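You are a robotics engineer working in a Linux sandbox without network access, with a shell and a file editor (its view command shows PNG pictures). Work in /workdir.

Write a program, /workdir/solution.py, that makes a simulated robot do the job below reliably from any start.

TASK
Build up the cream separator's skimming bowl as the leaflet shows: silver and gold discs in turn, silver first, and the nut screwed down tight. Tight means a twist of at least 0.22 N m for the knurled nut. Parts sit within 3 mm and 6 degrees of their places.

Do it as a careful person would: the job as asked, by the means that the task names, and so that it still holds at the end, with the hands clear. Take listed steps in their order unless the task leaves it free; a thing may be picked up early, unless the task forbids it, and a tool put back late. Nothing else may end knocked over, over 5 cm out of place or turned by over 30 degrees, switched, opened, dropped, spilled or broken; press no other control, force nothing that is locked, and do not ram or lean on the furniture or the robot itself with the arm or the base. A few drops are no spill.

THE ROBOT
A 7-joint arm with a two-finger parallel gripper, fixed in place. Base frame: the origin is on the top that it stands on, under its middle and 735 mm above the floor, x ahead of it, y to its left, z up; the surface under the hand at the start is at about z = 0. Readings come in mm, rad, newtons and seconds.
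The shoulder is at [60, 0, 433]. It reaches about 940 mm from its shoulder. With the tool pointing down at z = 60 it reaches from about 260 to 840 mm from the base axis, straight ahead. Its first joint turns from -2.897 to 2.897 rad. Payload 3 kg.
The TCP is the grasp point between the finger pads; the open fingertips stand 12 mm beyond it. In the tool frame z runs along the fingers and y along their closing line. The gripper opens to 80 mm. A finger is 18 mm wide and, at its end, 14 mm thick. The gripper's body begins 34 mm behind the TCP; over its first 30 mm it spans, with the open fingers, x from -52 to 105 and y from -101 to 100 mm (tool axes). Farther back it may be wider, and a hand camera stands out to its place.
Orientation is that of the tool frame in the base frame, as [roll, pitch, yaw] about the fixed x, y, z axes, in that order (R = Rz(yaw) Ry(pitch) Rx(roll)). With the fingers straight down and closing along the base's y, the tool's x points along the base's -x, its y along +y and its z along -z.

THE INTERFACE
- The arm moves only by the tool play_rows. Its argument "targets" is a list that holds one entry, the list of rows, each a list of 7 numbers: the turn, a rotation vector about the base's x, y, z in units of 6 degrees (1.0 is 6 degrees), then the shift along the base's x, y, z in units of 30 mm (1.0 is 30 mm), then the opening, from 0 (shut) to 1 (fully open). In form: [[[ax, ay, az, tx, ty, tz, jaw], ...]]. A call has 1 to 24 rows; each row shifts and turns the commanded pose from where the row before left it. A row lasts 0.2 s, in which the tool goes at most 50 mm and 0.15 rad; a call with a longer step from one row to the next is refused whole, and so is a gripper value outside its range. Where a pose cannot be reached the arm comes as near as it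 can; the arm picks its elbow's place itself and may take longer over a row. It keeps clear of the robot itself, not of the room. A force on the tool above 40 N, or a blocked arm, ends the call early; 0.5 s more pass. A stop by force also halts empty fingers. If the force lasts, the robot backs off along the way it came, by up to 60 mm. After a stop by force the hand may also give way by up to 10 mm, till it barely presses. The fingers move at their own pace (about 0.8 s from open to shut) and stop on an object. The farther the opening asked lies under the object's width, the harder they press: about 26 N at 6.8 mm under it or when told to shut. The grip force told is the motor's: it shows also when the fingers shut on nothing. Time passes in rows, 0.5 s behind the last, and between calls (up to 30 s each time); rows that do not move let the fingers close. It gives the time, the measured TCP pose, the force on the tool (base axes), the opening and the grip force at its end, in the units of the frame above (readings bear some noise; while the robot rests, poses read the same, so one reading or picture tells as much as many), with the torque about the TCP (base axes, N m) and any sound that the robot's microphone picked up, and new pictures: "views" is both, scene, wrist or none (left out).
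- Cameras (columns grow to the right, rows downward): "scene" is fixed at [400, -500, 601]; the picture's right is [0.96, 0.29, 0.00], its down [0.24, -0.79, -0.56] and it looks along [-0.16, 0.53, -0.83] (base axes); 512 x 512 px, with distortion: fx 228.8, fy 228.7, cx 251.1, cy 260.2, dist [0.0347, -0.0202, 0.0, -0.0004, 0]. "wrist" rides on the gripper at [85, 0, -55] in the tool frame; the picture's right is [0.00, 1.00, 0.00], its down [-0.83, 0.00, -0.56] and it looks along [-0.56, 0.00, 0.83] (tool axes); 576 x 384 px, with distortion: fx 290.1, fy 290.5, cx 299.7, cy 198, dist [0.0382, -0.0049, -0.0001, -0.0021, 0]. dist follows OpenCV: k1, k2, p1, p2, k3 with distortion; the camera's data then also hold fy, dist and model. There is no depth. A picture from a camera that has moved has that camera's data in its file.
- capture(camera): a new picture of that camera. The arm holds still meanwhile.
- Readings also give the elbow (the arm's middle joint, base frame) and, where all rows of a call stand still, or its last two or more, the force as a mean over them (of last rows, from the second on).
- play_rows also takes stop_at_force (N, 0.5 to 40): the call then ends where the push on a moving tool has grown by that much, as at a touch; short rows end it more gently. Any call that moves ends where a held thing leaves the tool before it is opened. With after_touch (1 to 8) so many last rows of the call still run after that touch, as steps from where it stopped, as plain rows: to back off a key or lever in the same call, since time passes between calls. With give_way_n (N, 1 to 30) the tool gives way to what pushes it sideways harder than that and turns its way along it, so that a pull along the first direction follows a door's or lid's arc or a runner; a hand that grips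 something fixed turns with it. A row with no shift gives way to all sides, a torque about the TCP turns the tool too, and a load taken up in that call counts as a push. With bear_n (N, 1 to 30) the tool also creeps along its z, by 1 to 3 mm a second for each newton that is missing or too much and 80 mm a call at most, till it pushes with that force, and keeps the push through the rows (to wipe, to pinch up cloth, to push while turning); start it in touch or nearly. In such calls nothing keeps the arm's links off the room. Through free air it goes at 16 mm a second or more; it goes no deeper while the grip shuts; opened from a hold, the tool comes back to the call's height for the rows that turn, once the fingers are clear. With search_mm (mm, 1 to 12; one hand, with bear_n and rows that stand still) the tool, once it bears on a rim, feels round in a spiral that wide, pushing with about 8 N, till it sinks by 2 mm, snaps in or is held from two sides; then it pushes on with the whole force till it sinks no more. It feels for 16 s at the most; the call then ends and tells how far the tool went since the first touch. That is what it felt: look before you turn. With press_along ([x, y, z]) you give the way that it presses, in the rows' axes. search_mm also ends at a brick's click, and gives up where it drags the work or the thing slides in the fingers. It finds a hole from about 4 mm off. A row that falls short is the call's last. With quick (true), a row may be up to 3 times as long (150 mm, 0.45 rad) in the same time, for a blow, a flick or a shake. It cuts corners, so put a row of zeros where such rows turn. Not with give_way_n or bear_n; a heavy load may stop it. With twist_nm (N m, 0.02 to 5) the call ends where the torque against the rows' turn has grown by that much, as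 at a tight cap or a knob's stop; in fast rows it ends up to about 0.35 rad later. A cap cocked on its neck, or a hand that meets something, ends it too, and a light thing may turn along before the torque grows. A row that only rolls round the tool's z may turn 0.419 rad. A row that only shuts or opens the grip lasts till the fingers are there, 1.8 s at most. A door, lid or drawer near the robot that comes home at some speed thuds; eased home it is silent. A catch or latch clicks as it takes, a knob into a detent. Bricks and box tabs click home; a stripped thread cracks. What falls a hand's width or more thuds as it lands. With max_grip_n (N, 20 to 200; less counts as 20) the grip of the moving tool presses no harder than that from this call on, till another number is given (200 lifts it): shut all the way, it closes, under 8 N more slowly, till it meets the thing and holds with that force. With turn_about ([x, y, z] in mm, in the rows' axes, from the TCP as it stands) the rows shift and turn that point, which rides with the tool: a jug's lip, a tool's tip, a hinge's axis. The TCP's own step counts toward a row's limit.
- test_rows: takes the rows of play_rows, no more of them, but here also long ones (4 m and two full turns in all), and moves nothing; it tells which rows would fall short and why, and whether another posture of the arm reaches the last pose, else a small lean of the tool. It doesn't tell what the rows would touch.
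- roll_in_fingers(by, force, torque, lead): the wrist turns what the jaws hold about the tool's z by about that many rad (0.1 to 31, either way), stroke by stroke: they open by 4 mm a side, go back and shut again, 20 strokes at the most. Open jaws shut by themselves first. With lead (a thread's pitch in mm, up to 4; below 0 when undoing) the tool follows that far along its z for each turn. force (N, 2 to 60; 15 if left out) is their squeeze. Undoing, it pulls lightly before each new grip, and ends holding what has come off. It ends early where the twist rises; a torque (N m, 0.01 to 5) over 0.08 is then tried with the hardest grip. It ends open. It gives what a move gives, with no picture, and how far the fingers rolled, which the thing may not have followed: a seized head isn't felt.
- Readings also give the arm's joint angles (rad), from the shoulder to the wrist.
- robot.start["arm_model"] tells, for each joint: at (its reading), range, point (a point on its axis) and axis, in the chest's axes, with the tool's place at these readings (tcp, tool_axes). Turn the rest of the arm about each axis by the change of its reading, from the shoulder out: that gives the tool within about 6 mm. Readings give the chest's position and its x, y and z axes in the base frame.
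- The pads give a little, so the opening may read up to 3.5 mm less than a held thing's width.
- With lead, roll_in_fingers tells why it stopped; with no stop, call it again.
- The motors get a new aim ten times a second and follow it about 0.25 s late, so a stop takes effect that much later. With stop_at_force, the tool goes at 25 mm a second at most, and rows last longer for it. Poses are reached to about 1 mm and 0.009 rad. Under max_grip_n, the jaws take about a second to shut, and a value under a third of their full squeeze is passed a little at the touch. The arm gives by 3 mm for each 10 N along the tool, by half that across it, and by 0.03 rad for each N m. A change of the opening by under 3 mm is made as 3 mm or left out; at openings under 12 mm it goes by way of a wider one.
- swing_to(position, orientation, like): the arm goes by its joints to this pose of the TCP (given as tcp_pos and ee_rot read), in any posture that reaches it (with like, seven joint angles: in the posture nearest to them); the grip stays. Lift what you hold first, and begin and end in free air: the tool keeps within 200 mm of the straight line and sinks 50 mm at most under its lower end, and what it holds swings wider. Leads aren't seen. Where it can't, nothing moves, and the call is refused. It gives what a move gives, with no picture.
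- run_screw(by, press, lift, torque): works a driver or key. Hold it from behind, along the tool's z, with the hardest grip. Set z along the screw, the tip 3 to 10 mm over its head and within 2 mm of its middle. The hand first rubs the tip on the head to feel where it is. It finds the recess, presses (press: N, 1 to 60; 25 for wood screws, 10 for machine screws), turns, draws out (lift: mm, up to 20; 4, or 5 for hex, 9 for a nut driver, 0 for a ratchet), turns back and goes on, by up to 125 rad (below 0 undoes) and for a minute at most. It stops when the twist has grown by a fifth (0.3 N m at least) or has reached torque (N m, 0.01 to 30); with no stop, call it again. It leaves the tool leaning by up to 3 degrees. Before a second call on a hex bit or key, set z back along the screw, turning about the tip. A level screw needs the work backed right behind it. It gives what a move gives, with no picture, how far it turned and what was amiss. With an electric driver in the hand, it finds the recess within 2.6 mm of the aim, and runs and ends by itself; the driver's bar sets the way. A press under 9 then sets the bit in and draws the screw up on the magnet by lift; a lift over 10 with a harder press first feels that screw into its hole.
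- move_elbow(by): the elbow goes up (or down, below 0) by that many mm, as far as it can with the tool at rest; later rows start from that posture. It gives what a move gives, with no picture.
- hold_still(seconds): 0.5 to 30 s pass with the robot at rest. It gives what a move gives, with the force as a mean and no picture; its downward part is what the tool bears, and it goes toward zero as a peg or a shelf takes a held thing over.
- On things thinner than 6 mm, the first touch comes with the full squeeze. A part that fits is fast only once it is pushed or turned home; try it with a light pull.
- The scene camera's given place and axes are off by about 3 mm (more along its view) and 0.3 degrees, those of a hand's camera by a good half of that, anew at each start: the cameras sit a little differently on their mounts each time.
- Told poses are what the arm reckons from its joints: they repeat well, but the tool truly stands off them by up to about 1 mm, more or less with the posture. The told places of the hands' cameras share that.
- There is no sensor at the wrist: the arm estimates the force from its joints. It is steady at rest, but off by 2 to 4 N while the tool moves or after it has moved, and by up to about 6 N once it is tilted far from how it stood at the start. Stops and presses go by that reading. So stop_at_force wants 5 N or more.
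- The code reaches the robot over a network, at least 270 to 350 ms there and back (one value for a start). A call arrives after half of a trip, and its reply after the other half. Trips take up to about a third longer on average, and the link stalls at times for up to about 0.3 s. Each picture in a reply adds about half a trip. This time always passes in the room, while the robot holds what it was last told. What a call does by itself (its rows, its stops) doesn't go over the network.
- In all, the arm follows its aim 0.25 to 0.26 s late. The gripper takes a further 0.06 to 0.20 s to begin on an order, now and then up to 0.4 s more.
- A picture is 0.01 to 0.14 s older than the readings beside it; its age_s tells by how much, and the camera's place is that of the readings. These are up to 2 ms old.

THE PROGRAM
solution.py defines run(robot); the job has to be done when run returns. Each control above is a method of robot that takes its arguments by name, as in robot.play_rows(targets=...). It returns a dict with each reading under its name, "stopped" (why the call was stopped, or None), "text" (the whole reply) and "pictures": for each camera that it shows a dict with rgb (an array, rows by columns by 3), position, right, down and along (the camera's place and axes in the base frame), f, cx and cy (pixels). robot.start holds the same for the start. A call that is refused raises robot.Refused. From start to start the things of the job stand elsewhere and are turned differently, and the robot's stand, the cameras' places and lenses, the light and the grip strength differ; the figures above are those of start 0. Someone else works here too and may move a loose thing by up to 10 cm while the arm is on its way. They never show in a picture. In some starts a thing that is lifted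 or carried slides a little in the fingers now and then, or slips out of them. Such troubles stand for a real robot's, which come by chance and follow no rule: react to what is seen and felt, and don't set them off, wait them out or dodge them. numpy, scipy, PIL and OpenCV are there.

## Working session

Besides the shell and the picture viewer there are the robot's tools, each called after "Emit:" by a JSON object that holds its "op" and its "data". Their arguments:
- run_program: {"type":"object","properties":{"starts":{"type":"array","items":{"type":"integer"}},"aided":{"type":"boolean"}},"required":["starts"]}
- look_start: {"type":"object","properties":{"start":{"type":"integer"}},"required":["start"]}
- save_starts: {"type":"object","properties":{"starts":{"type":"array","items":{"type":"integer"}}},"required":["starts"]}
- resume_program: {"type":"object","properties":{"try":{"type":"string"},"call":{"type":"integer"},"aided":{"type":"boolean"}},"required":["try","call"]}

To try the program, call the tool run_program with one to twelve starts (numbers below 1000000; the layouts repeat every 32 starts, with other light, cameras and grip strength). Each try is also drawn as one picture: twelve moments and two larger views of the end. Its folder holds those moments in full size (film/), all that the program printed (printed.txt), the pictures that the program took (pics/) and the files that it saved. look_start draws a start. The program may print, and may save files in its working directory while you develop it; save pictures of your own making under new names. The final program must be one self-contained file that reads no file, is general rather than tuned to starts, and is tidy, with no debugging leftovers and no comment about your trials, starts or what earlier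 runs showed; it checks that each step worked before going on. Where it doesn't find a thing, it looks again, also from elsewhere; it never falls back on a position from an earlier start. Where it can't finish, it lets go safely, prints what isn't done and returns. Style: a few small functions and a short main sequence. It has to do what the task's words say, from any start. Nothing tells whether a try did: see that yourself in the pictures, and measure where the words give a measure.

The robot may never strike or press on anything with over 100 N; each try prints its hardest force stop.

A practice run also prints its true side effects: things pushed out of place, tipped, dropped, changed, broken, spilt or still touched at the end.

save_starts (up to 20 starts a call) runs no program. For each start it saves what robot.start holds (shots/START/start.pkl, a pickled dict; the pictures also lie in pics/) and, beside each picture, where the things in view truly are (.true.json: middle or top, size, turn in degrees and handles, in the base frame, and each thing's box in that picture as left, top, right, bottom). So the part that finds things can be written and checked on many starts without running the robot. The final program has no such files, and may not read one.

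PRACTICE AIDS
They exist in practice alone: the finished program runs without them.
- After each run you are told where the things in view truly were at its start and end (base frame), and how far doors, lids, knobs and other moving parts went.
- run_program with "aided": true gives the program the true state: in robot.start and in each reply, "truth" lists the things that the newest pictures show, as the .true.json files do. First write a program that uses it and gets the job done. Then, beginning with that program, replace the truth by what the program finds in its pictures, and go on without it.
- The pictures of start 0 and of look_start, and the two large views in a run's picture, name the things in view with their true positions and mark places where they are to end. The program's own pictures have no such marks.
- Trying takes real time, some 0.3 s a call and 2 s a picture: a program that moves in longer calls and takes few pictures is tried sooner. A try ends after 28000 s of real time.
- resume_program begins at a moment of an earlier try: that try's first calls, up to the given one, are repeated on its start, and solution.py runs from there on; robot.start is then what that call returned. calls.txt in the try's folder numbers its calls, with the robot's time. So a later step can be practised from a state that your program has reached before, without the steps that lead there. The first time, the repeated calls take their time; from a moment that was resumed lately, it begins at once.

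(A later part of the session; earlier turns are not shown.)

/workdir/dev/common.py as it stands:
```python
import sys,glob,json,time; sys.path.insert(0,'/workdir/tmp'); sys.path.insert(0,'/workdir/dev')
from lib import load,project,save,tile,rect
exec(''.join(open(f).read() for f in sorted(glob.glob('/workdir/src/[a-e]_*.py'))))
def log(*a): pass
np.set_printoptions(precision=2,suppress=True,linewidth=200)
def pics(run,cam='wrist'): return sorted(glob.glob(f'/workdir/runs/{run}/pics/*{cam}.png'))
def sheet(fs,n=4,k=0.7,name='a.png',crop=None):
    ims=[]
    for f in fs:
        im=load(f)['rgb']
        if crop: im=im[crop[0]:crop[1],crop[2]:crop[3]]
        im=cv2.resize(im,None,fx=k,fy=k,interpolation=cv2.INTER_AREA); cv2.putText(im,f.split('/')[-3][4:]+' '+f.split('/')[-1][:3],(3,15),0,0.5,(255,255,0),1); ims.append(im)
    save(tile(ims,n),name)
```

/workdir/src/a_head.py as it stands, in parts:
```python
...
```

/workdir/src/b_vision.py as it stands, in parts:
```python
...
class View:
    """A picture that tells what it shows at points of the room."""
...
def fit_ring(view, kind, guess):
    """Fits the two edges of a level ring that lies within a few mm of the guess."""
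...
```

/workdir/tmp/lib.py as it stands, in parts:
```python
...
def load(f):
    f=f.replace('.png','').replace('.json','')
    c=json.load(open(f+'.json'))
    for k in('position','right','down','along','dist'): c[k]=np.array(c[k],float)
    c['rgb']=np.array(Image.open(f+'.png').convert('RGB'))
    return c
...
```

View /workdir/tmp/a.png

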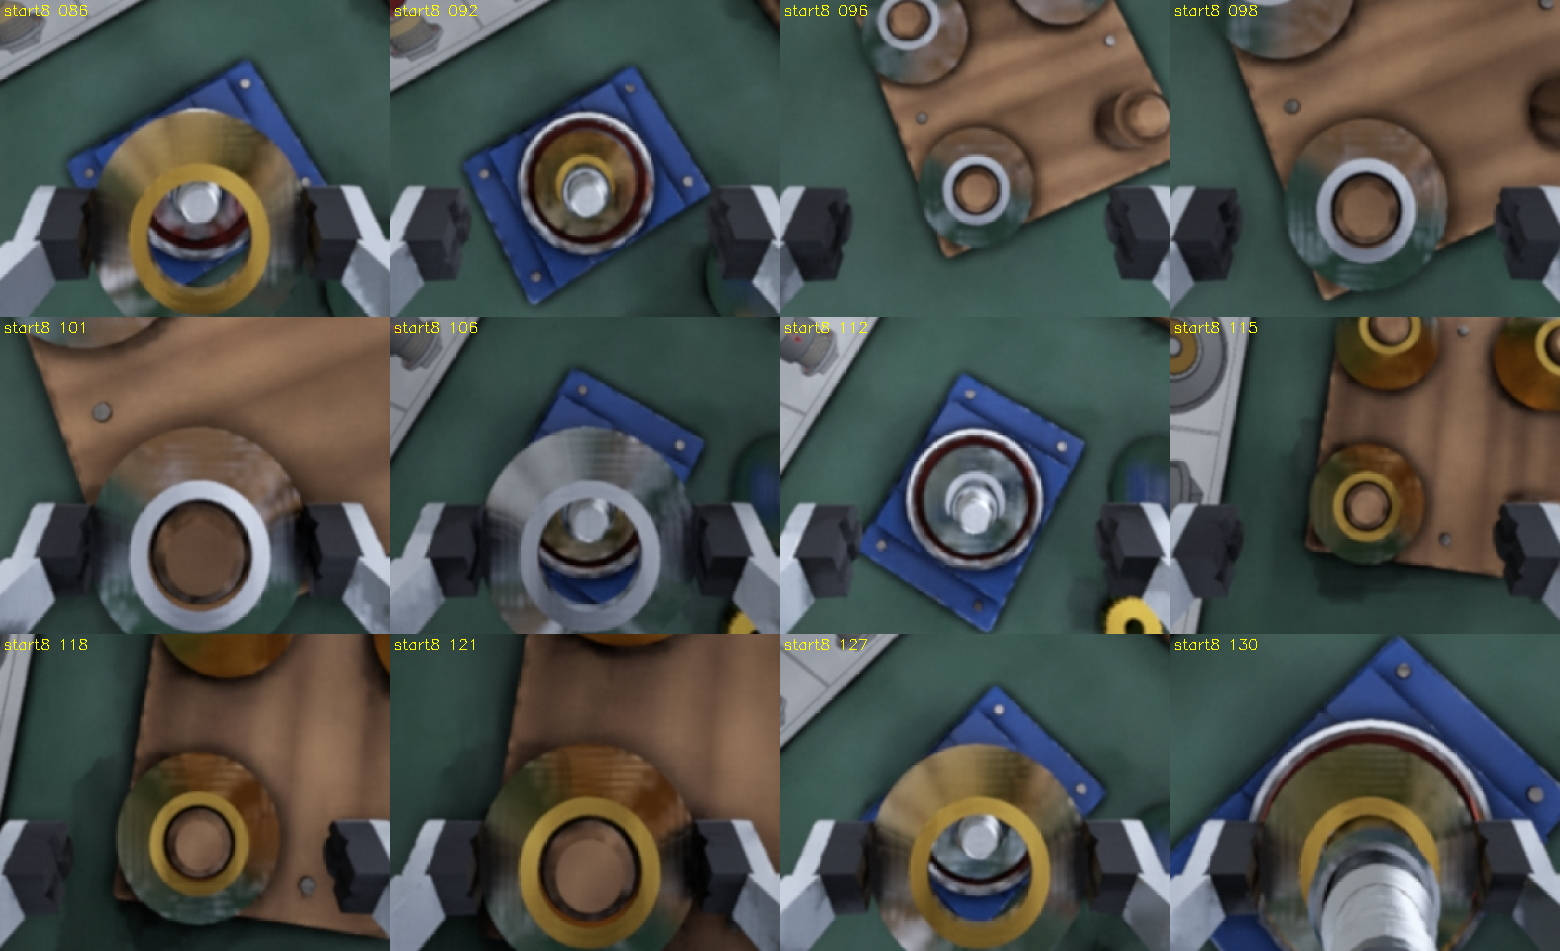

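```bash
cd /workdir; grep -B3 "in hand" runs/014_start8/log.txt | grep -v plan | cut -c1-150 | sed -n 14,30p; python -c "
exec(open('dev/common.py').read())
e=np.r_[-0.75,-2.46,-4.58,np.radians([0,0.01,0.07])]
for n in (101,106,121,127):
    p=load(f'runs/014_start8/pics/{n}_wrist.png'); v=View(p,e)
    print(n,p['position'],p['right'],p['along'],p.get('age_s'))
    c=v.position+np.array([0,0,0])+ (v.axes[2]*np.cos(0.4)+v.axes[1]*np.sin(0.4))*85.5
    for i in range(2):
        r=fit_ring(v,SILVER if n<110 else GOLD,c); c=r.centre
    print((c-v.position)@v.axes.T,r)
"
```

```text
--
102 route 1 size 0.02 margin 14
104 swing [329.47 416.58 161.78] at [329.1, 416.3, 162.2] F[-3.2, -0.1, 2.9] w57.0   [1.13 0.41 0.0 2.37 -1.57 0.71 -0.47]
106 swing [325.71 380.07 149.0] at [325.7, 380.1, 149.3] F[-4.2, -0.1, 3.1] w57.0   [1.12 0.4 0.0 2.44 -1.57 0.74 -0.44]
106 in hand hover [13.93 -0.18 -7.43] [14.28 0.53 -7.08] [0.79 1.0] [0.24 0.09] True truth ([13.43 -0.52 -7.35] 0)
--
122 again gold disc [285.41 174.33 46.0] [285.37 174.14 46.0] [0.96 1.0] [0.01 0.15] True (gold disc (285.00 175.00 36.00) 0 (26.00 46.00))
126 move [282.87 178.47 31.0] at [283.2, 178.3, 30.9] F[-3.3, -1.3, 1.0] w72.9  
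128 move [282.87 178.47 31.0] at [283.1, 178.2, 31.0] F[-3.3, -1.3, 1.0] w57.3  
128 in hand closed [13.98 0.19 -7.39] [13.94 0.12 -7.42] [0.54 0.98] [0.03 0.05] True truth ([13.23 -0.06 -7.99] 0)
--
131 route 1 size 0.02 margin 14
133 swing [331.42 372.25 158.44] at [331.7, 372.5, 158.3] F[-3.2, -0.9, 2.7] w57.3   [1.14 0.41 0.0 2.36 -1.13 0.87 -0.43]
134 swing [326.33 381.92 149.0] at [325.9, 382.2, 148.7] F[-3.2, 0.0, 2.6] w57.3   [1.17 0.46 0.0 2.32 -1.13 0.89 -0.47]
134 in hand hover [13.98 0.19 -7.39] [14.12 0.34 -7.24] [0.67 0.9] [0.31 0.1] True truth ([14.11 -0.18 -7.52] 0)
--
152 again silver disc [285.69 674.3 46.0] [285.66 674.42 46.0] [1.0 1.0] [0.04 0.2] True (silver disc (285.00 675.00 36.00) 0 (26.00 46.00))
101 [301.9 667.7 130.1] [-0.38 -0.92  0.  ] [ 0.17 -0.07 -0.98] 0.042
[ 1.   33.18 78.77] Ring(centre=array([286.47, 673.66,  51.52]), seen=array([1.  , 0.94]), swell=array([-0.54, -0.84]), alike=np.True_)
106 [340.3 364.7 248.2] [-0.87 -0.5   0.  ] [ 0.09 -0.16 -0.98] 0.024
[ 1.   33.18 78.78] Ring(centre=array([331.68, 378.61, 169.58]), seen=array([0.65, 0.88]), swell=array([-0.48, -0.89]), alike=np.True_)
121 [378.  157.1 130.1] [-0.99 -0.13  0.  ] [ 0.02 -0.18 -0.98] 0.054
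[ 0.97 33.07 78.79] Ring(centre=array([375.49, 173.22,  51.5 ]), seen=array([0.69, 0.98]), swell=array([-0.54, -0.87]), alike=np.True_)
127 [343.3 367.3 248.8] [-0.71 -0.71 -0.  ] [ 0.13 -0.13 -0.98] 0.05
[ 0.98 33.02 78.81] Ring(centre=array([331.71, 378.64, 170.18]), seen=array([0.65, 0.92]), swell=array([-0.45, -0.89]), alike=np.True_)
```

```bash
cd /workdir; for r in 008 009 010; do sed -n '/^def run/,$p' runs/${r}_start8/solution.py; cut -c1-330 runs/${r}_start8/printed.txt | head -40; done
```

```text
def run(robot):
    a=Arm(robot)
    def show():
        r=robot.capture(camera='wrist'); print('   ',[(t['centre'],t['tilt'],t['yaw'],t['foot_top_z']) for t in truth(r,'knurled nut')+truth(r,'bowl hood')+truth(r,'bowl bottom')])
    for by,tq in((6.28,0.05),(6.28,0.05),(31,0.3),(31,0.3)):
        r=robot.roll_in_fingers(by=by,force=15,torque=tq,lead=2.0)
        print('\n'.join(l for l in r['text'].split('\n') if not l.startswith(('chest','elbow','truth'))), '\nKEYS',list(r.keys()), r['stopped']); show()
t: 362.5
tcp_pos: [330.1, 379.4, 132.6]
ee_rot: [-3.141, -0.005, -1.574]
contact_force: [-0.7, 0.0, 2.1]
mean force: [-0.59, -0.06, 2.06]
torque: [0.03, -0.05, 0.05]
grip_width: 52.2
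finger_force: 0.0
joint angles: [0.628, 0.429, 0.257, 2.463, -0.394, 0.288, -0.323]
fingers rolled: 2.88
strokes: 7
stopped: the twist at the wrist rose to the torque asked for 
KEYS ['stopped', 'text', 't', 'tcp_pos', 'ee_rot', 'contact_force', 'mean force', 'torque', 'grip_width', 'finger_force', 'joint angles', 'elbow', 'chest position', 'chest axes', 'fingers rolled', 'strokes', 'truth', 'pictures'] the twist at the wrist rose to the torque asked for
    [([330.0, 380.0, 126.0], 0, -127.0, [118.0, 135.0]), ([330.0, 380.0, 70.0], 0, -9.0, [32.0, 108.0]), ([330.0, 380.0, 66.0], 0, -89.0, [8.0, 124.0])]
t: 381.5
tcp_pos: [329.9, 380.0, 131.8]
ee_rot: [-3.142, -0.002, -2.871]
contact_force: [-0.3, -1.2, 1.6]
mean force: [-0.29, -1.26, 1.67]
torque: [0.16, -0.07, 0.22]
grip_width: 49.2
finger_force: 0.1
joint angles: [0.909, 0.41, 0.033, 2.477, -0.049, 0.257, 0.719]
fingers rolled: 1.309
strokes: 3
stopped: the twist at the wrist rose to the torque asked for 
KEYS ['stopped', 'text', 't', 'tcp_pos', 'ee_rot', 'contact_force', 'mean force', 'torque', 'grip_width', 'finger_force', 'joint angles', 'elbow', 'chest position', 'chest axes', 'fingers rolled', 'strokes', 'truth', 'pictures'] the twist at the wrist rose to the torque asked for
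    [([330.0, 380.0, 126.0], 0, 159.0, [117.0, 134.0]), ([330.0, 380.0, 70.0], 0, -9.0, [32.0, 108.0]), ([330.0, 380.0, 66.0], 0, -90.0, [8.0, 124.0])]
t: 448.8
tcp_pos: [330.2, 379.8, 126.2]
ee_rot: [-3.141, -0.005, 1.473]
contact_force: [0.6, -1.6, 1.7]
mean force: [0.39, -1.66, 1.69]
torque: [0.2, 0.02, 0.07]
grip_width: 49.2
finger_force: 0.0
joint angles: [1.562, 0.508, -0.489, 2.424, 0.75, 0.344, 2.075]
fingers rolled: 17.628
strokes: 7 
KEYS ['stopped', 'text', 't', 'tcp_pos', 'ee_rot', 'contact_force', 'mean force', 'torque', 'grip_width', 'finger_force', 'joint angles', 'elbow', 'chest position', 'chest axes', 'fingers rolled', 'strokes', 'truth', 'pictures'] None
def run(robot):
    a=Arm(robot)
    def show():
        r=robot.capture(camera='wrist'); print('   ',[(t['centre'],t['tilt'],t['yaw'],t['foot_top_z']) for t in truth(r,'knurled nut')+truth(r,'bowl hood')+truth(r,'bowl bottom')])
    for by,tq in((31,0.3),(31,0.3)):
        r=robot.roll_in_fingers(by=by,force=15,torque=tq,lead=1.75)
        print('\n'.join(l for l in r['text'].split('\n') if not l.startswith(('chest','elbow','truth')))); show()
    a.note(r); a.sync(); a.jaw=0
    a.grip(0,max_grip_n=70)
    for k in range(8):
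        r=robot.play_rows(targets=[[[0,0,-0.3,0,0,0,0]]*1+[[0,0,0,0,0,0,0]]*3]); print(r['torque'],r['ee_rot'],r['stopped'],r['finger_force'],r.get('sound'))
        if abs(r['torque'][2])>0.6: break
    show()
t: 536.0
tcp_pos: [330.3, 380.1, 121.7]
ee_rot: [3.141, 0.0, -2.07]
contact_force: [-1.2, 0.4, 1.0]
mean force: [-1.13, 0.46, 1.02]
torque: [-0.02, -0.08, 0.09]
grip_width: 49.2
finger_force: 0.2
joint angles: [0.763, 0.449, 0.143, 2.461, -0.26, 0.243, 0.072]
fingers rolled: 0.384
strokes: 2
stopped: the twist at the wrist rose to the torque asked for
    [([330.0, 380.0, 117.0], 0, 26.0, [108.0, 125.0]), ([330.0, 381.0, 70.0], 0, -11.0, [32.0, 108.0]), ([330.0, 380.0, 66.0], 0, -91.0, [8.0, 124.0])]
t: 549.7
tcp_pos: [330.4, 380.2, 121.6]
ee_rot: [3.142, 0.0, -2.079]
contact_force: [0.3, -0.6, 1.0]
mean force: [0.29, -0.53, 0.95]
torque: [0.12, 0.03, 0.0]
grip_width: 49.2
finger_force: 0.0
joint angles: [0.763, 0.45, 0.143, 2.461, -0.26, 0.243, 0.082]
fingers rolled: 0.0
strokes: 2
stopped: the twist at the wrist rose to the torque asked for
    [([330.0, 380.0, 117.0], 0, 26.0, [108.0, 125.0]), ([330.0, 381.0, 70.0], 0, -11.0, [32.0, 108.0]), ([330.0, 380.0, 66.0], 0, -91.0, [8.0, 124.0])]
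t552 [330.4 380.2 121.6] [330.4, 380.3, 121.6] F [0.5, -0.5, 0.9] w 32.1 39.1  ['mean force: [0.31, -0.54, 0.99]']
[0.09, 0.17, 0.69] [-3.141, 0.0, -2.1] None 39.1 None
    [([330.0, 380.0, 117.0], 0, 25.0, [108.0, 125.0]), ([330.0, 381.0, 70.0], 0, -11.0, [32.0, 108.0]), ([330.0, 380.0, 66.0], 0, -91.0, [8.0, 124.0])]
def run(robot):
    a=Arm(robot)
    def show():
        r=robot.capture(camera='wrist'); print('   ',[(t['centre'],t['tilt'],t['yaw'],t['foot_top_z']) for t in truth(r,'knurled nut')+truth(r,'bowl hood')+truth(r,'bowl bottom')])
    for by,tq in((31,0.45),):
        r=robot.roll_in_fingers(by=by,force=15,torque=tq,lead=1.75)
        print(r['stopped'],r['fingers rolled'],r['strokes'],r['torque']); show()
    a.note(r); a.sync(); a.jaw=0
    r=a.grip(0,max_grip_n=200); print(r['torque'])
    for k in range(16):
        r=robot.play_rows(targets=[[[0,0,-0.1 if k<10 else -0.5,0,0,0,0]]*1+[[0,0,0,0,0,0,0]]*3]); print(r['torque'],r['ee_rot'],r['stopped'],r['finger_force'],[l for l in r['text'].split('\n') if 'sound' in l or 'hear' in l])
        if k%3==0: show()
    show()
None 15.708 6 [0.03, 0.02, 0.05]
    [([330.0, 380.0, 117.0], 0, 25.0, [108.0, 125.0]), ([330.0, 381.0, 70.0], 0, -11.0, [32.0, 108.0]), ([330.0, 380.0, 66.0], 0, -91.0, [8.0, 124.0])]
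t588 [329.9 380.6 120.4] [329.9, 380.7, 120.7] F [1.9, 2.8, 3.6] w 32.1 38.7  ['mean force: [1.01, 1.14, 2.56]']
[0.02, 0.18, 0.2]
[-0.02, 0.17, 0.58] [3.14, -0.002, 1.66] None 39.5 []
    [([330.0, 380.0, 117.0], 0, 25.0, [108.0, 125.0]), ([330.0, 381.0, 70.0], 0, -11.0, [32.0, 108.0]), ([330.0, 380.0, 66.0], 0, -91.0, [8.0, 124.0])]
[0.03, 0.2, 0.52] [-3.141, 0.002, 1.653] None 39.0 []
[0.04, 0.12, 0.5] [3.141, 0.0, 1.641] None 38.7 []
[0.04, 0.19, 0.46] [3.141, 0.0, 1.63] None 39.2 []
    [([330.0, 380.0, 117.0], 0, 23.0, [108.0, 125.0]), ([330.0, 381.0, 70.0], 0, -11.0, [32.0, 108.0]), ([330.0, 380.0, 66.0], 0, -91.0, [8.0, 124.0])]
[-0.03, 0.21, 0.47] [3.141, -0.002, 1.62] None 39.5 []
[0.09, 0.15, 0.54] [-3.14, 0.003, 1.611] None 39.0 []
[0.13, 0.06, 0.52] [-3.14, 0.002, 1.6] None 39.2 []
    [([330.0, 380.0, 117.0], 0, 22.0, [108.0, 125.0]), ([330.0, 381.0, 70.0], 0, -11.0, [32.0, 108.0]), ([330.0, 380.0, 66.0], 0, -91.0, [8.0, 124.0])]
[0.01, 0.08, 0.55] [-3.139, 0.0, 1.59] None 39.2 []
[0.01, -0.06, 0.53] [-3.142, -0.002, 1.581] None 39.4 []
[-0.02, 0.06, 0.57] [-3.141, -0.002, 1.571] None 38.7 []
    [([330.0, 380.0, 117.0], 0, 21.0, [108.0, 125.0]), ([330.0, 381.0, 70.0], 0, -11.0, [32.0, 108.0]), ([330.0, 380.0, 66.0], 0, -91.0, [8.0, 124.0])]
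[0.09, 0.09, 0.5] [-3.141, 0.002, 1.515] None 39.3 []
[0.08, 0.06, 0.6] [3.14, 0.0, 1.463] None 39.1 []
[0.08, 0.04, 0.56] [3.14, 0.0, 1.405] None 39.1 []
    [([330.0, 380.0, 117.0], 0, 21.0, [108.0, 125.0]), ([330.0, 381.0, 70.0], 0, -11.0, [32.0, 108.0]), ([330.0, 380.0, 66.0], 0, -91.0, [8.0, 124.0])]
[0.03, 0.15, 0.35] [3.14, 0.0, 1.351] None 39.3 []
[0.11, -0.08, 0.39] [3.14, 0.0, 1.297] None 38.5 []
[0.08, -0.05, 0.41] [3.14, 0.0, 1.248] None 38.6 []
    [([330.0, 380.0, 117.0], 0, 21.0, [108.0, 125.0]), ([330.0, 380.0, 70.0], 0, -11.0, [32.0, 108.0]), ([330.0, 380.0, 66.0], 0, -91.0, [8.0, 124.0])]
    [([330.0, 380.0, 117.0], 0, 21.0, [108.0, 125.0]), ([330.0, 380.0, 70.0], 0, -11.0, [32.0, 108.0]), ([330.0, 380.0, 66.0], 0, -91.0, [8.0, 124.0])]
```

```bash
cd /workdir && cat build.sh && wc -l src/* && cat src/a_head.py src/b_vision.py
```

```text
#!/bin/bash
# usage: build.sh [final]
cd /workdir
if [ "$1" = final ]; then cat src/[a-e]_*.py | grep -v '# dev$' > solution.py; else cat src/[a-e]_*.py src/z_dev.py $2 > solution.py; fi
python -m py_compile solution.py && wc -l solution.py
   52 src/a_head.py
  190 src/b_vision.py
  110 src/c_arm.py
  142 src/d_bench.py
  199 src/e_task.py
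   31 src/z_dev.py
  724 total
"""Builds up the cream separator's skimming bowl and screws its nut down tight.

Lengths are in mm and places in the base frame. Every part is round and shows the
cameras a flat ring on its top, by which it is found, told apart and measured.
"""
from dataclasses import dataclass

import cv2
import numpy as np
from scipy.ndimage import gaussian_filter1d, maximum_filter
from scipy.spatial.transform import Rotation as Rot


@dataclass(frozen=True)
class Kind:
    name: str
    colour: str
    ring: tuple         # inner and outer radius of the ring on top
    height: float
    body: tuple = ()    # (radius, height) of cylinders that cover it
    width: float = 0    # where the fingers hold it
    grips: tuple = ()   # (tilt of the hand, axis ahead of the TCP, TCP above the foot)
    rests_at: float = 0  # height of its foot where it waits

    @property
    def opening(self):
        return min(self.width + 22, 73)


def neck_grips(height):
    return ((0, 0, height),) + tuple((tilt, 0, height + 2.5) for tilt in (15, -15, 30, 45))


RIM_GRIPS = (45, 5, 5), (37.5, 8, 4), (52.5, 4, 5), (45, 9, 4)
DISTRIBUTOR = Kind("distributor", "white", (8.1, 10.1), 64, ((27, 22), (11, 64)), 21.6, neck_grips(60))
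SILVER = Kind("silver disc", "white", (11.3, 15.5), 20, ((29.5, 9), (23, 20)), 57.3, RIM_GRIPS, 26)
GOLD = Kind("gold disc", "yellow", (11.3, 15.5), 20, ((29.5, 9), (23, 20)), 57.3, RIM_GRIPS, 26)
TOP_DISC = Kind("top disc", "red", (11.3, 15.5), 32.5, ((29.5, 14), (20, 33)), 29.1, neck_grips(32))
HOOD = Kind("hood", "white", (8.3, 20.2), 76, ((35.5, 60), (23, 76)), 40.5, neck_grips(74))
NUT = Kind("nut", "yellow", (6.0, 16.5), 17, ((17, 17),), 32.7, neck_grips(15))
GASKET = Kind("gasket", "rubber", (30.9, 35.7), 32)

# The leaflet's order, with the height at which each part's foot comes to rest.
STACK = [(DISTRIBUTOR, 32), *(((SILVER, GOLD)[i % 2], 35 + 3.85 * i) for i in range(8)),
         (TOP_DISC, 66), (HOOD, 32), (NUT, 119)]
SPINDLE_TOP, BOWL_RIM, NUT_SEAT = 124, 36, 108
BOARD_DISTANCE = 250
UP = np.array([0.0, 0.0, 1.0])


class Trouble(Exception):
    """A step could not be done."""


# ---------------------------------------------------------------- seeing

TABLE, BLUE, WOOD, PAPER, OTHER = 1, 2, 3, 4, 5


def direction(degrees):
    angle = np.radians(degrees)
    return np.stack([np.cos(angle), np.sin(angle), np.zeros_like(angle)], -1)


def plane_grid(centre, half, step):
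    """Points of a level square round `centre`."""
    offsets = np.arange(-half, half + step / 2, step)
    x, y = np.meshgrid(offsets, offsets)
    return np.stack([x, y, 0 * x], -1) + centre


def balanced(rgb):
    """The picture with its exposure and colour cast evened out on the green table."""
    r, g, b = np.moveaxis(rgb, -1, 0)
    green = rgb[(g > 1.22 * r) & (b > 0.95 * r) & (b < 1.15 * g) & (g > 25)]
    return rgb * np.float32([68, 102, 88] / np.median(green, 0)) if len(green) > 2000 else rgb


class View:
    """A picture that tells what it shows at points of the room."""

    def __init__(self, picture, mount_error=np.zeros(6)):
        self.picture, self.rgb = picture, balanced(picture["rgb"].astype(np.float32))
        told = np.array([picture[key] for key in ("right", "down", "along")], float)
        self.position = picture["position"] + mount_error[:3] @ told
        self.axes = Rot.from_rotvec(mount_error[3:] @ told).apply(told)
        r, g, b = np.moveaxis(cv2.blur(self.rgb, (2, 2), anchor=(0, 0)) + 3, -1, 0)
        self.labels = np.select(
            [(b > 1.3 * g) & (b > 1.6 * r), (g > 1.25 * r) & (g > b), (r > 1.08 * g) & (g > 1.17 * b),
             (r > 95) & (np.abs(r - b) < 0.25 * r)], [BLUE, TABLE, WOOD, PAPER], OTHER).astype(np.uint8)

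    def pixels(self, points):
        camera = self.picture
        x, y, depth = np.moveaxis((points - self.position) @ self.axes.T, -1, 0)
        x, y = x / np.maximum(depth, 1), y / np.maximum(depth, 1)
        k1, k2, p1, p2, k3 = camera["dist"]
        r2 = x * x + y * y
        gain = 1 + r2 * (k1 + r2 * (k2 + r2 * k3))
        u = camera["f"] * (x * gain + 2 * p1 * x * y + p2 * (r2 + 2 * x * x)) + camera["cx"]
        v = camera["fy"] * (y * gain + 2 * p2 * x * y + p1 * (r2 + 2 * y * y)) + camera["cy"]
        return np.float32(np.where((depth < 10) | (r2 > 3), -9, [u, v]))

    def colours(self, points):
        """Colours at a table of points, NaN outside the picture."""
        return cv2.remap(self.rgb, *self.pixels(points), cv2.INTER_LINEAR, borderValue=(np.nan,) * 3)

    def surfaces(self, points):
        """Surface labels at a table of points, 0 outside the picture."""
        return cv2.remap(self.labels, *self.pixels(points), cv2.INTER_NEAREST)


def shade(rgb, colour):
    """How strongly a colour shows, as one value."""
    r, g, b = np.moveaxis(rgb, -1, 0)
    if colour == "white":
        return np.minimum(r, b)
    return rgb @ np.float32({"yellow": (0.5, 0.5, -0.6), "red": (1, 0, 0), "rubber": (2, -2, 0)}[colour])


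def has_colour(rgb, colour):
    r, g, b = rgb + 5
    if g < 0.68 * r and b > 0.75 * g:
        return colour in ("red", "rubber")
    return colour == ("yellow" if b < 0.72 * g else "white") and r > 0.75 * g


@dataclass
class Ring:
    centre: np.ndarray  # at the height that was assumed
    seen: np.ndarray    # shares of the inner and of the outer edge that were found
    swell: np.ndarray   # how much larger than expected the two edges look
    alike: bool         # right in colour and size

    def is_whole(self):
        return self.alike and self.seen.sum() > 1.4


def fit_ring(view, kind, guess):
    """Fits the two edges of a level ring that lies within a few mm of the guess."""
    centre, spokes, slide = np.array(guess, float), direction(np.arange(0, 360, 7.5)), np.arange(-3.5, 3.51, 0.1)
    pixel = np.linalg.norm(centre - view.position) / view.picture["f"]
    design = np.c_[np.tile(spokes[:, :2], (2, 1)), np.repeat(np.eye(2), len(spokes), 0)]
    play = 0.15 + 0.3 * pixel + np.repeat([0, 0.5 if kind in (HOOD, NUT) else 0], len(spokes))
    for reach in (3, 2, 1.5):
        points = centre + spokes[:, None] * np.add.outer(kind.ring, slide)[:, None, :, None]
        values = shade(view.colours(points.reshape(-1, len(slide), 3)), kind.colour)
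        slope = np.nan_to_num(gaussian_filter1d(values, 5 * pixel, axis=1, order=1, mode="nearest")) * 10 * pixel
        slope[len(spokes):] *= -1
        slope[:, np.abs(slide) > reach] = -99
        edge = slide[slope.argmax(1)]
        sharp = (slope.max(1) > 3) & (np.abs(edge) < reach - 0.15)
        miss = np.zeros(len(edge))
        for _ in range(8):
            weighted = design.T * sharp / (play * (1 + miss ** 2)) ** 2
            fit = np.linalg.solve(weighted @ design + np.eye(4), weighted @ edge)
            miss = (edge - design @ fit) / play
        centre[:2] += fit[:2]
    rgb = view.colours(centre + spokes[None] * np.mean(kind.ring))[0]
    coloured = sum(has_colour(sample, kind.colour) for sample in rgb) > len(spokes) / 2
    sized = abs(fit[2:].mean()) < 0.4 + 0.03 * kind.ring[1] and np.abs(fit[2:]).max() < 1.35
    return Ring(centre, (sharp & (np.abs(miss) < 1)).reshape(2, -1).mean(1), fit[2:], coloured and sized)


def find_rings(view, kind, middle, half, step=1.25):
    """The whole rings of that kind in a level square, the best first."""
    grid = plane_grid(middle, half, step)
    values = np.nan_to_num(shade(view.colours(grid), kind.colour))
    radius = np.linalg.norm(plane_grid(0, step * int((kind.ring[1] + 4) / step), step), axis=-1)
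    ring = np.clip(np.minimum(radius - kind.ring[0], kind.ring[1] - radius) / step + 0.5, 0, 1)
    inside, outside = np.abs(radius - kind.ring[0] + 2) < 1.5, np.abs(radius - kind.ring[1] - 2) < 1.5
    score = np.minimum(*(cv2.filter2D(values, -1, ring / ring.sum() - band / band.sum()) for band in (inside, outside)))
    peaks = (score == maximum_filter(score, 9)) & (score > 5)
    rings = [fit_ring(view, kind, guess) for guess in grid[peaks][np.argsort(-score[peaks])[:25]]]
    return sorted((ring for ring in rings if ring.is_whole()), key=lambda ring: -ring.seen.sum())


def fit_mount(views, centres):
    """The bowl's place and the hand camera's error (shift, turn) that explain where the gasket was seen."""
    rows, values = [np.c_[np.zeros((7, 2)), np.diag(1 / np.array([1.7, 1.7, 2.5, 0.003, 0.003, 0.003, 0.7]))]], [np.zeros(7)]
    for view, centre in zip(views, centres):
        ray = centre - view.position
        effects = np.vstack([view.axes, np.cross(view.axes, ray), UP])
        noise = 0.1 + np.linalg.norm(ray) / 1500
        rows.append(np.c_[np.eye(2), -np.c_[np.eye(2), -ray[:2] / ray[2]] @ effects.T] / noise)
        values.append(centre[:2] / noise)
    fit = np.linalg.lstsq(np.vstack(rows), np.concatenate(values), rcond=None)[0]
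    log('calibrated', len(views), fit[:5], np.degrees(fit[5:8]), fit[8], 'rms', (np.vstack(rows) @ fit - np.concatenate(values))[7:].std())  # dev
    return fit[:2], fit[2:8]


def match(views, pattern, poses):
    """The pose (x, y, degrees) at which the views agree best with rows of (along, across, z, surface)."""
    along, across, z, surface = np.array(pattern, float).T[..., None]
    for spread in (8, 3, 0):
        x, y, turn = np.array(poses).T[..., None, None]
        points = np.concatenate([x, y, 0 * x], -1) + along * direction(turn[..., 0]) + across * direction(turn[..., 0] - 90) + z * UP
        labels = np.array([view.surfaces(points) for view in views])
        score = (2.0 * (labels == surface.T) - (labels > 0)).mean(2).sum(0)
        best = poses[score.argmax()]
        poses = best + np.random.default_rng(0).normal(size=(1000, 3)) * [spread, spread, spread / 4]
    return best, score.max()


def find_row(views):
    """The bowl's blue holder and the way in which a wooden board lies on either side of it."""
    grid = plane_grid([200, 0, 15], 800, 12)
    blue = cv2.blur(np.float32(np.any([view.surfaces(grid) == BLUE for view in views], 0)), (9, 9))
    middles = grid[blue > 0.15][:, :2]
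    pattern = [(a, c, 15, BLUE) for a in (-50, -42, 42, 50) for c in (-36, -24, 24, 36)]
    pattern += [(s * BOARD_DISTANCE + a, c, 12, WOOD) for s in (-1, 1) for d in (-62, -30, 30, 62) for a, c in ((d, 0), (0, d))]
    pattern += [(s * a, c, 0, TABLE) for s in (-1, 1) for a, c in ((85, 0), (0, 65), (250, 90), (250, -90))]
    fits = [match(views, pattern, [(x, y, turn) for x, y in middles[i:i + 500] for turn in range(0, 180, 4)])
            for i in range(0, len(middles), 500)]
    return max(fits, key=lambda fit: fit[1], default=(None, 0))


def find_leaflet(views, bowl, row_turn):
    """The middle of the leaflet's lower edge, and its turn; it faces the row."""
    pattern = [(a, s * d, max(s * d, 0) * 2, PAPER if s > 0 else TABLE) for a in range(-200, 201, 40) for s in (-1, 1) for d in (3, 12)]
    pattern += [(e * (210 - s * d), z / 2, z, PAPER if s > 0 else TABLE)
                for e in (-1, 1) for z in (15, 60, 105, 150) for s in (-1, 1) for d in (4, 18)]
    poses = [(*(bowl + a * direction(turn) + c * direction(turn - 90))[:2], turn + skew)
             for turn in (row_turn, row_turn + 180) for a in range(-200, 201, 16)
             for c in range(90, 271, 9) for skew in range(-16, 17, 4)]
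    return match(views, pattern, poses)


def find_wall(views, bowl, outward):
    """How far from the bowl the table is seen to reach on the leaflet's side."""
    reach, along = np.meshgrid(np.arange(250, 700, 5), np.arange(-650, 651, 10))
    points = bowl + reach[..., None] * outward + along[..., None] * np.cross(UP, outward)
    table = np.max([(view.surfaces(points) == TABLE).mean(0) for view in views], 0)
    return reach[0, np.argmax(np.r_[table[1:], 0] < 0.04)]


def find_tin(views, bowl):
    """The middle of the blue tin that stands apart from the work, if it is seen."""
    grid = plane_grid(bowl + 50 * UP, 800, 10)
    labels = np.array([view.surfaces(grid) for view in views])
    blue = (labels == BLUE).any(0) & ~(labels == TABLE).any(0) & (np.linalg.norm(grid - bowl, axis=-1) > 450)
    density = cv2.blur(np.float32(blue), (9, 9))
    return grid.reshape(-1, 3)[density.argmax()] if density.max() > 0.3 else None
```

```bash
cd /workdir && cat src/c_arm.py src/d_bench.py
```

```text
# ---------------------------------------------------------------- the arm

def orientation(heading, tilt):
    """Tool axes with the hand camera on the side `heading`, raised by `tilt` (degrees)."""
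    angles = np.stack(np.broadcast_arrays(heading, -np.asarray(tilt), 180.0), -1)
    return Rot.from_euler("ZYX", angles, degrees=True).as_matrix()


class Kinematics:
    """The arm's geometry; every method takes a whole batch of postures or poses."""

    def __init__(self, start):
        model, chest = start["arm_model"], np.array(start["chest position"])
        self.home, self.limits = np.array(model["at"]), np.array(model["range"])
        self.points, self.tcp = np.array(model["point"]) + chest, np.array(model["tcp"]) + chest
        self.axes = np.array(model["axis"]) / np.linalg.norm(model["axis"], axis=1, keepdims=True)
        self.tool = Rot.from_matrix(np.array(model["tool_axes"]).T).as_matrix()
        self.base = self.points[0] * [1, 1, 0]

    def forward(self, joints):
        """TCP, tool axes, and the point and axis of every joint."""
        turn, shift, points, axes = np.tile(np.eye(3), (len(joints), 1, 1)), np.zeros((len(joints), 3)), [], []
        for point, axis, angle in zip(self.points, self.axes, (joints - self.home).T):
            points.append(turn @ point + shift)
            axes.append(turn @ axis)
            turn = turn @ Rot.from_rotvec(angle[:, None] * axis).as_matrix()
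            shift = points[-1] - turn @ point
        return turn @ self.tcp + shift, turn @ self.tool, np.stack(points, 1), np.stack(axes, 1)

    def inverse(self, tcp, tool, joints=None):
        """Elbow-up postures, and how far each is from the joints' limits (-1: out of reach)."""
        if joints is None:
            wrist = tcp - 200 * tool[:, :, 2] - self.base
            joints = np.tile([0, 0.4, 0, 1.9, 0, 0.8, 0], (len(tcp), 1))
            joints[:, 0] = np.arctan2(wrist[:, 1], wrist[:, 0])
            roll, middle = joints[:, 0] - np.arctan2(-tool[:, 0, 1], tool[:, 1, 1]), self.limits[6].mean()
            joints[:, 6] = (roll - middle + np.pi) % (2 * np.pi) + middle - np.pi
        for _ in range(30):
            at, tool_at, points, axes = self.forward(joints)
            error = np.hstack([(tcp - at) / 300, Rot.from_matrix(tool @ tool_at.transpose(0, 2, 1)).as_rotvec()])
            jacobian = np.concatenate([np.cross(axes, at[:, None] - points) / 300, axes], 2)
            jacobian[:, 2] = 0
            step = np.linalg.solve(jacobian @ jacobian.transpose(0, 2, 1) + 1e-4 * np.eye(7), jacobian @ error[..., None])[..., 0]
            step *= np.minimum(1, 0.35 / (np.abs(step).max(1, keepdims=True) + 1e-9))
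            joints = np.clip(joints + step, *self.limits.T)
            joints[:, 3] = np.maximum(joints[:, 3], 0.5)
        spare = np.minimum(joints - self.limits[:, 0], self.limits[:, 1] - joints).min(1)
        return joints, np.where(np.linalg.norm(error, axis=1) < 1e-3, spare, -1.0)


class Arm:
    """Sends orders to the robot, and keeps its latest readings and the pose that it aims at."""

    def __init__(self, robot):
        self.robot, self.model = robot, Kinematics(robot.start)
        self.opening, self.mount_error, self.held = 80, np.zeros(6), None
        self.note(robot.start)

    def note(self, reply, aim=None):
        """Takes in a reply and tells why the call was stopped, if it was."""
        self.reply, self.tcp, self.joints = reply, np.array(reply["tcp_pos"]), np.array(reply["joint angles"])
        self.tool, self.width = Rot.from_euler("xyz", reply["ee_rot"]).as_matrix(), reply["grip_width"]
        reached = aim and not reply["stopped"] and np.linalg.norm(aim[0] - self.tcp) < 4
        self.aim = aim if reached else (self.tcp, self.tool)
        return reply["stopped"]

    def move(self, tcp, tool=None, step=30, **options):
        """Goes in a straight line."""
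        start, turn = self.aim[0], Rot.from_matrix(np.eye(3) if tool is None else tool @ self.aim[1].T)
        count = int(np.ceil(max(1, np.linalg.norm(tcp - start) / step, turn.magnitude() / 0.12)))
        row = np.r_[turn.as_rotvec(degrees=True) / 6 / count, (tcp - start) / 30 / count, self.opening / 80].tolist()
        for first in range(0, count, 24):
            rows = [row] * min(24, count - first)
            aim = self.aim[0] + (tcp - start) * len(rows) / count, (turn ** (len(rows) / count)).as_matrix() @ self.aim[1]
            if self.note(self.robot.play_rows(targets=[rows], **options), aim):
                break
        log('move', tcp, self.reply)  # dev
        return self.reply["stopped"]

    def move_to_height(self, z, **options):
        return self.move(np.r_[self.aim[0][:2], z], **options)

    def grip(self, opening):
        if opening != self.opening:
            self.opening = opening
            self.move(self.aim[0])

    def swing(self, joints):
        tcp, tool = (value[0] for value in self.model.forward(joints[None])[:2])
        angles = Rot.from_matrix(tool).as_euler("xyz")
        self.note(self.robot.swing_to(position=tcp.tolist(), orientation=angles.tolist(), like=joints.tolist()), (tcp, tool))
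        log('swing', tcp, self.reply, joints)  # dev
        return self.reply["stopped"]

    def look(self, camera="wrist"):
        picture = self.robot.capture(camera=camera)["pictures"][camera]
        return View(picture, self.mount_error * (camera == "wrist"))

    def outline(self, opening=None):
        """Balls (x, y, z, radius) in tool axes that cover the hand, the wrist and what is held."""
        half = (max(self.width, self.opening) if opening is None else opening) / 2
        balls = [(x, s * (half + 7), z, 7) for s in (-1, 1) for x in (-3, 3) for z in (6, -2)]
        balls += [(0, s * (half + y), z, 11) for s in (-1, 1) for y, z in ((12, -14), (17, -28))]
        balls += [(x, y, -44, 10) for x in (-11, 11) for y in range(-91, 92, 14)]
        balls += [(0, y, -72, 26) for y in range(-78, 79, 26)]
        balls += [(-43, y, z, 11) for y in (-7, 7) for z in (-54, -75)] + [(88, 0, -66, 22), (55, 0, -88, 12)]
        balls += [(0, 0, -115, 45), (0, 0, -160, 52), (0, 0, -205, 58), (0, 0, -245, 52)]
        return np.array(balls + (self.held.outline() if self.held and opening is None else []), float)


# ---------------------------------------------------------------- the bench

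LOOK_DOWN = (25, 54, 300), (10, 50, 310), (40, 50, 290), (55, 110, 270)


@dataclass(eq=False)
class Part:
    kind: Kind
    top: np.ndarray


@dataclass
class Held:
    kind: Kind
    grip: tuple
    top: np.ndarray     # middle of its ring, in tool axes

    def outline(self):
        level, radius = orientation(0, self.grip[0]), self.kind.body[0][0]
        rims = [(radius - 7) * direction(np.arange(0, 360, 30.0)) - (self.kind.height - z) * UP for z in (7, self.kind.body[0][1])]
        return [(*point, 7) for point in np.vstack(rims) @ level + self.top]


@dataclass
class Plan:
    cost: float
    grip: tuple
    tcp: np.ndarray
    tool: np.ndarray
    above: np.ndarray   # posture straight above the pose


def block(middle, turn, half_length, half_width, low, high):
    """An upright block as rows (outward normal, offset)."""
    normals = np.vstack([direction(turn + np.array([0.0, 180, 90, 270])), UP, -UP])
    return np.c_[normals, normals @ [*middle[:2], 0] + [half_length, half_length, half_width, half_width, high, -low]]


class Bench:
    """Where everything stands, and how the arm gets about between it."""

    def __init__(self, arm, views):
        self.arm, self.parts, self.todo, self.filled = arm, [], list(STACK), BOWL_RIM
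        self.posts = [(*arm.model.base[:2], 80, 520), (-170, 172, 30, 1200)]
        self.map_fixtures(views)

    def map_fixtures(self, views):
        (x, y, self.turn), _ = find_row(views)
        self.bowl = np.array([x, y, 0])
        (x, y, turn), _ = find_leaflet(views, self.bowl, self.turn)
        self.leaflet = block([x, y, 0] + 96 * direction(turn - 90), turn, 212, 98, 0, 268)
        face = 0.89 * direction(turn + 90) + 0.45 * UP
        self.leaflet = np.vstack([self.leaflet, [*face, face @ [x, y, 0]]])
        row = direction(self.turn)
        outward = np.cross(row, UP) * np.sign(np.cross(row, UP) @ ([x, y, 0] - self.bowl))
        wall = np.array([[*-outward, -(outward @ self.bowl + find_wall(views, self.bowl, outward) - 30)]])
        self.solids = [self.leaflet, wall, block([-30, 42], 0, 176, 175, 65, 100), block(self.bowl, self.turn, 66, 50, 0, 22)]
        self.solids += [block(self.bowl + side * BOARD_DISTANCE * row, self.turn, 76, 76, 0, 7) for side in (-1, 1)]
        self.solids.append(np.array([[*UP, -6]]))
        tin = find_tin(views, self.bowl)
        if tin is not None:
            self.solids.append(block(tin, self.turn, 80, 80, 0, 140))
        log('fixtures', self.bowl, self.turn, (x, y, turn), wall, tin)  # dev

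    def rings(self, view, kind, middle, half):
        """Tops of the parts of that kind in view, leaving out the leaflet's drawings."""
        tops = []
        for ring in find_rings(view, kind, [*middle[:2], kind.rests_at + kind.height], half):
            ray = np.linspace(view.position, ring.centre, 100)
            if (ray @ self.leaflet[:, :3].T - self.leaflet[:, 3]).max(1).min() > 0:
                tops.append(ring.centre)
        return tops

    def obstacles(self, skip=None):
        """Upright cylinders (x, y, radius, top) round all but `skip`: a part, or the bowl."""
        posts = list(self.posts)
        if skip is not self.bowl:
            posts += [(*self.bowl[:2], 41, self.filled), (*self.bowl[:2], 11, SPINDLE_TOP)]
        for part in self.parts:
            if part is not skip:
                posts += [(*part.top[:2], radius, part.top[2] - part.kind.height + z) for radius, z in part.kind.body]
        return np.array(posts)

    def gaps(self, joints, balls, posts):
        """How near the arm comes to anything, for each posture."""
        tcp, tool, points, _ = self.arm.model.forward(joints)
        links = np.stack([points[:, 5], 0.7 * points[:, 5] + 0.3 * points[:, 3], points[:, 3]], 1)
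        centres = np.concatenate([tcp[:, None] + balls[:, :3] @ tool.transpose(0, 2, 1), links], 1)
        side = np.linalg.norm(centres[:, :, None, :2] - posts[:, :2], axis=-1) - posts[:, 2]
        over = centres[:, :, None, 2] - posts[:, 3]
        gap = np.where((side > 0) & (over > 0), np.hypot(side, over), np.maximum(side, over)).min(-1)
        for planes in self.solids:
            gap = np.minimum(gap, (centres @ planes[:, :3].T - planes[:, 3]).max(-1))
        return (gap - np.r_[balls[:, 3], 75, 70, 70]).min(1)

    def plan(self, foot, grips, opening=80, lift=0, skip=None, wish=None):
        """The best way to bring the hand down to a part's foot; earlier grips and the wished heading count for more."""
        heading, choice = (a.ravel() for a in np.meshgrid(np.arange(0, 360, 7.5), np.arange(len(grips))))
        tilt, ahead, height = np.array(grips, float)[choice].T
        tcp, tool = foot - ahead[:, None] * direction(heading) + height[:, None] * UP, orientation(heading, tilt)
        low, spare = self.arm.model.inverse(tcp, tool)
        high, spare_above = self.arm.model.inverse(tcp + lift * UP, tool, low)
        spare, balls, posts = np.minimum(spare, spare_above), self.arm.outline(opening), self.obstacles(skip)
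        gap = np.min([self.gaps(joints, balls, posts) for joints in (low, (low + high) / 2, high)], 0)
        cost = (0.4 * choice + (choice > 0) - np.minimum(gap, 16) / 5 - 5 * np.minimum(spare, 0.3)
                - np.minimum(np.minimum(low, high)[:, 5], 0.4) + 0.1 * np.abs(high - self.arm.joints).sum(1))
        if wish is not None:
            cost += np.abs((heading - wish + 180) % 360 - 180) / 20
        cost[(spare < 0.04) | (gap < 2.5)] = np.inf
        best = cost.argmin()
        log('plan', foot, grips[choice[best]], 'h', heading[best], 'gap', gap[best], 'spare', spare[best], 'n', np.isfinite(cost).sum())  # dev
        return Plan(cost[best], grips[choice[best]], tcp[best], tool[best], high[best]) if cost[best] < np.inf else None

    def is_free(self, start, goal, balls, posts, margin):
        joints = np.linspace(start, goal, int(np.abs(goal - start).max() / 0.03) + 3)
        tcp = self.arm.model.forward(joints)[0]
        return tcp[:, 2].min() > min(tcp[0, 2], tcp[-1, 2]) - 40 and self.gaps(joints, balls, posts).min() > margin

    def route(self, goal):
        """Postures that lead to the goal without touching anything, by as small a detour as will do."""
        start, balls, posts, random = self.arm.joints, self.arm.outline(), self.obstacles(), np.random.default_rng(0)
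        margin = min(14, self.gaps(np.array([start, goal]), balls, posts).min() - 3)
        for size in np.linspace(0, 0.8, 600):
            count = int(abs(goal[0] - start[0]) / 1.1) if size == 0 else random.integers(1, 3)
            shares = np.sort(random.random(count)) if size else (np.arange(count) + 1) / (count + 1)
            detour = size * random.normal(size=7) * [0.3, 1, 0, 1, 0.3, 0.7, 0]
            stops = [np.clip(start + share * (goal - start) + detour, *(self.arm.model.limits + [0.05, -0.05]).T) for share in shares]
            legs = list(zip([start] + stops, stops + [goal]))
            if all(abs(b[0] - a[0]) < 1.3 and self.is_free(a, b, balls, posts, margin) for a, b in legs):
                log('route', len(stops), 'size', size, 'margin', margin) if size else 0  # dev
                return stops + [goal]
        raise Trouble("there is no free way for the arm")

    def travel(self, goal):
        """Tells whether the arm got there without a stop."""
        return not any(self.arm.swing(joints) for joints in self.route(goal))

    def look_at(self, point, grips=LOOK_DOWN, wish=None):
        plan = self.plan(point, grips, wish=wish)
        return self.arm.look() if plan and self.travel(plan.above) else None
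```

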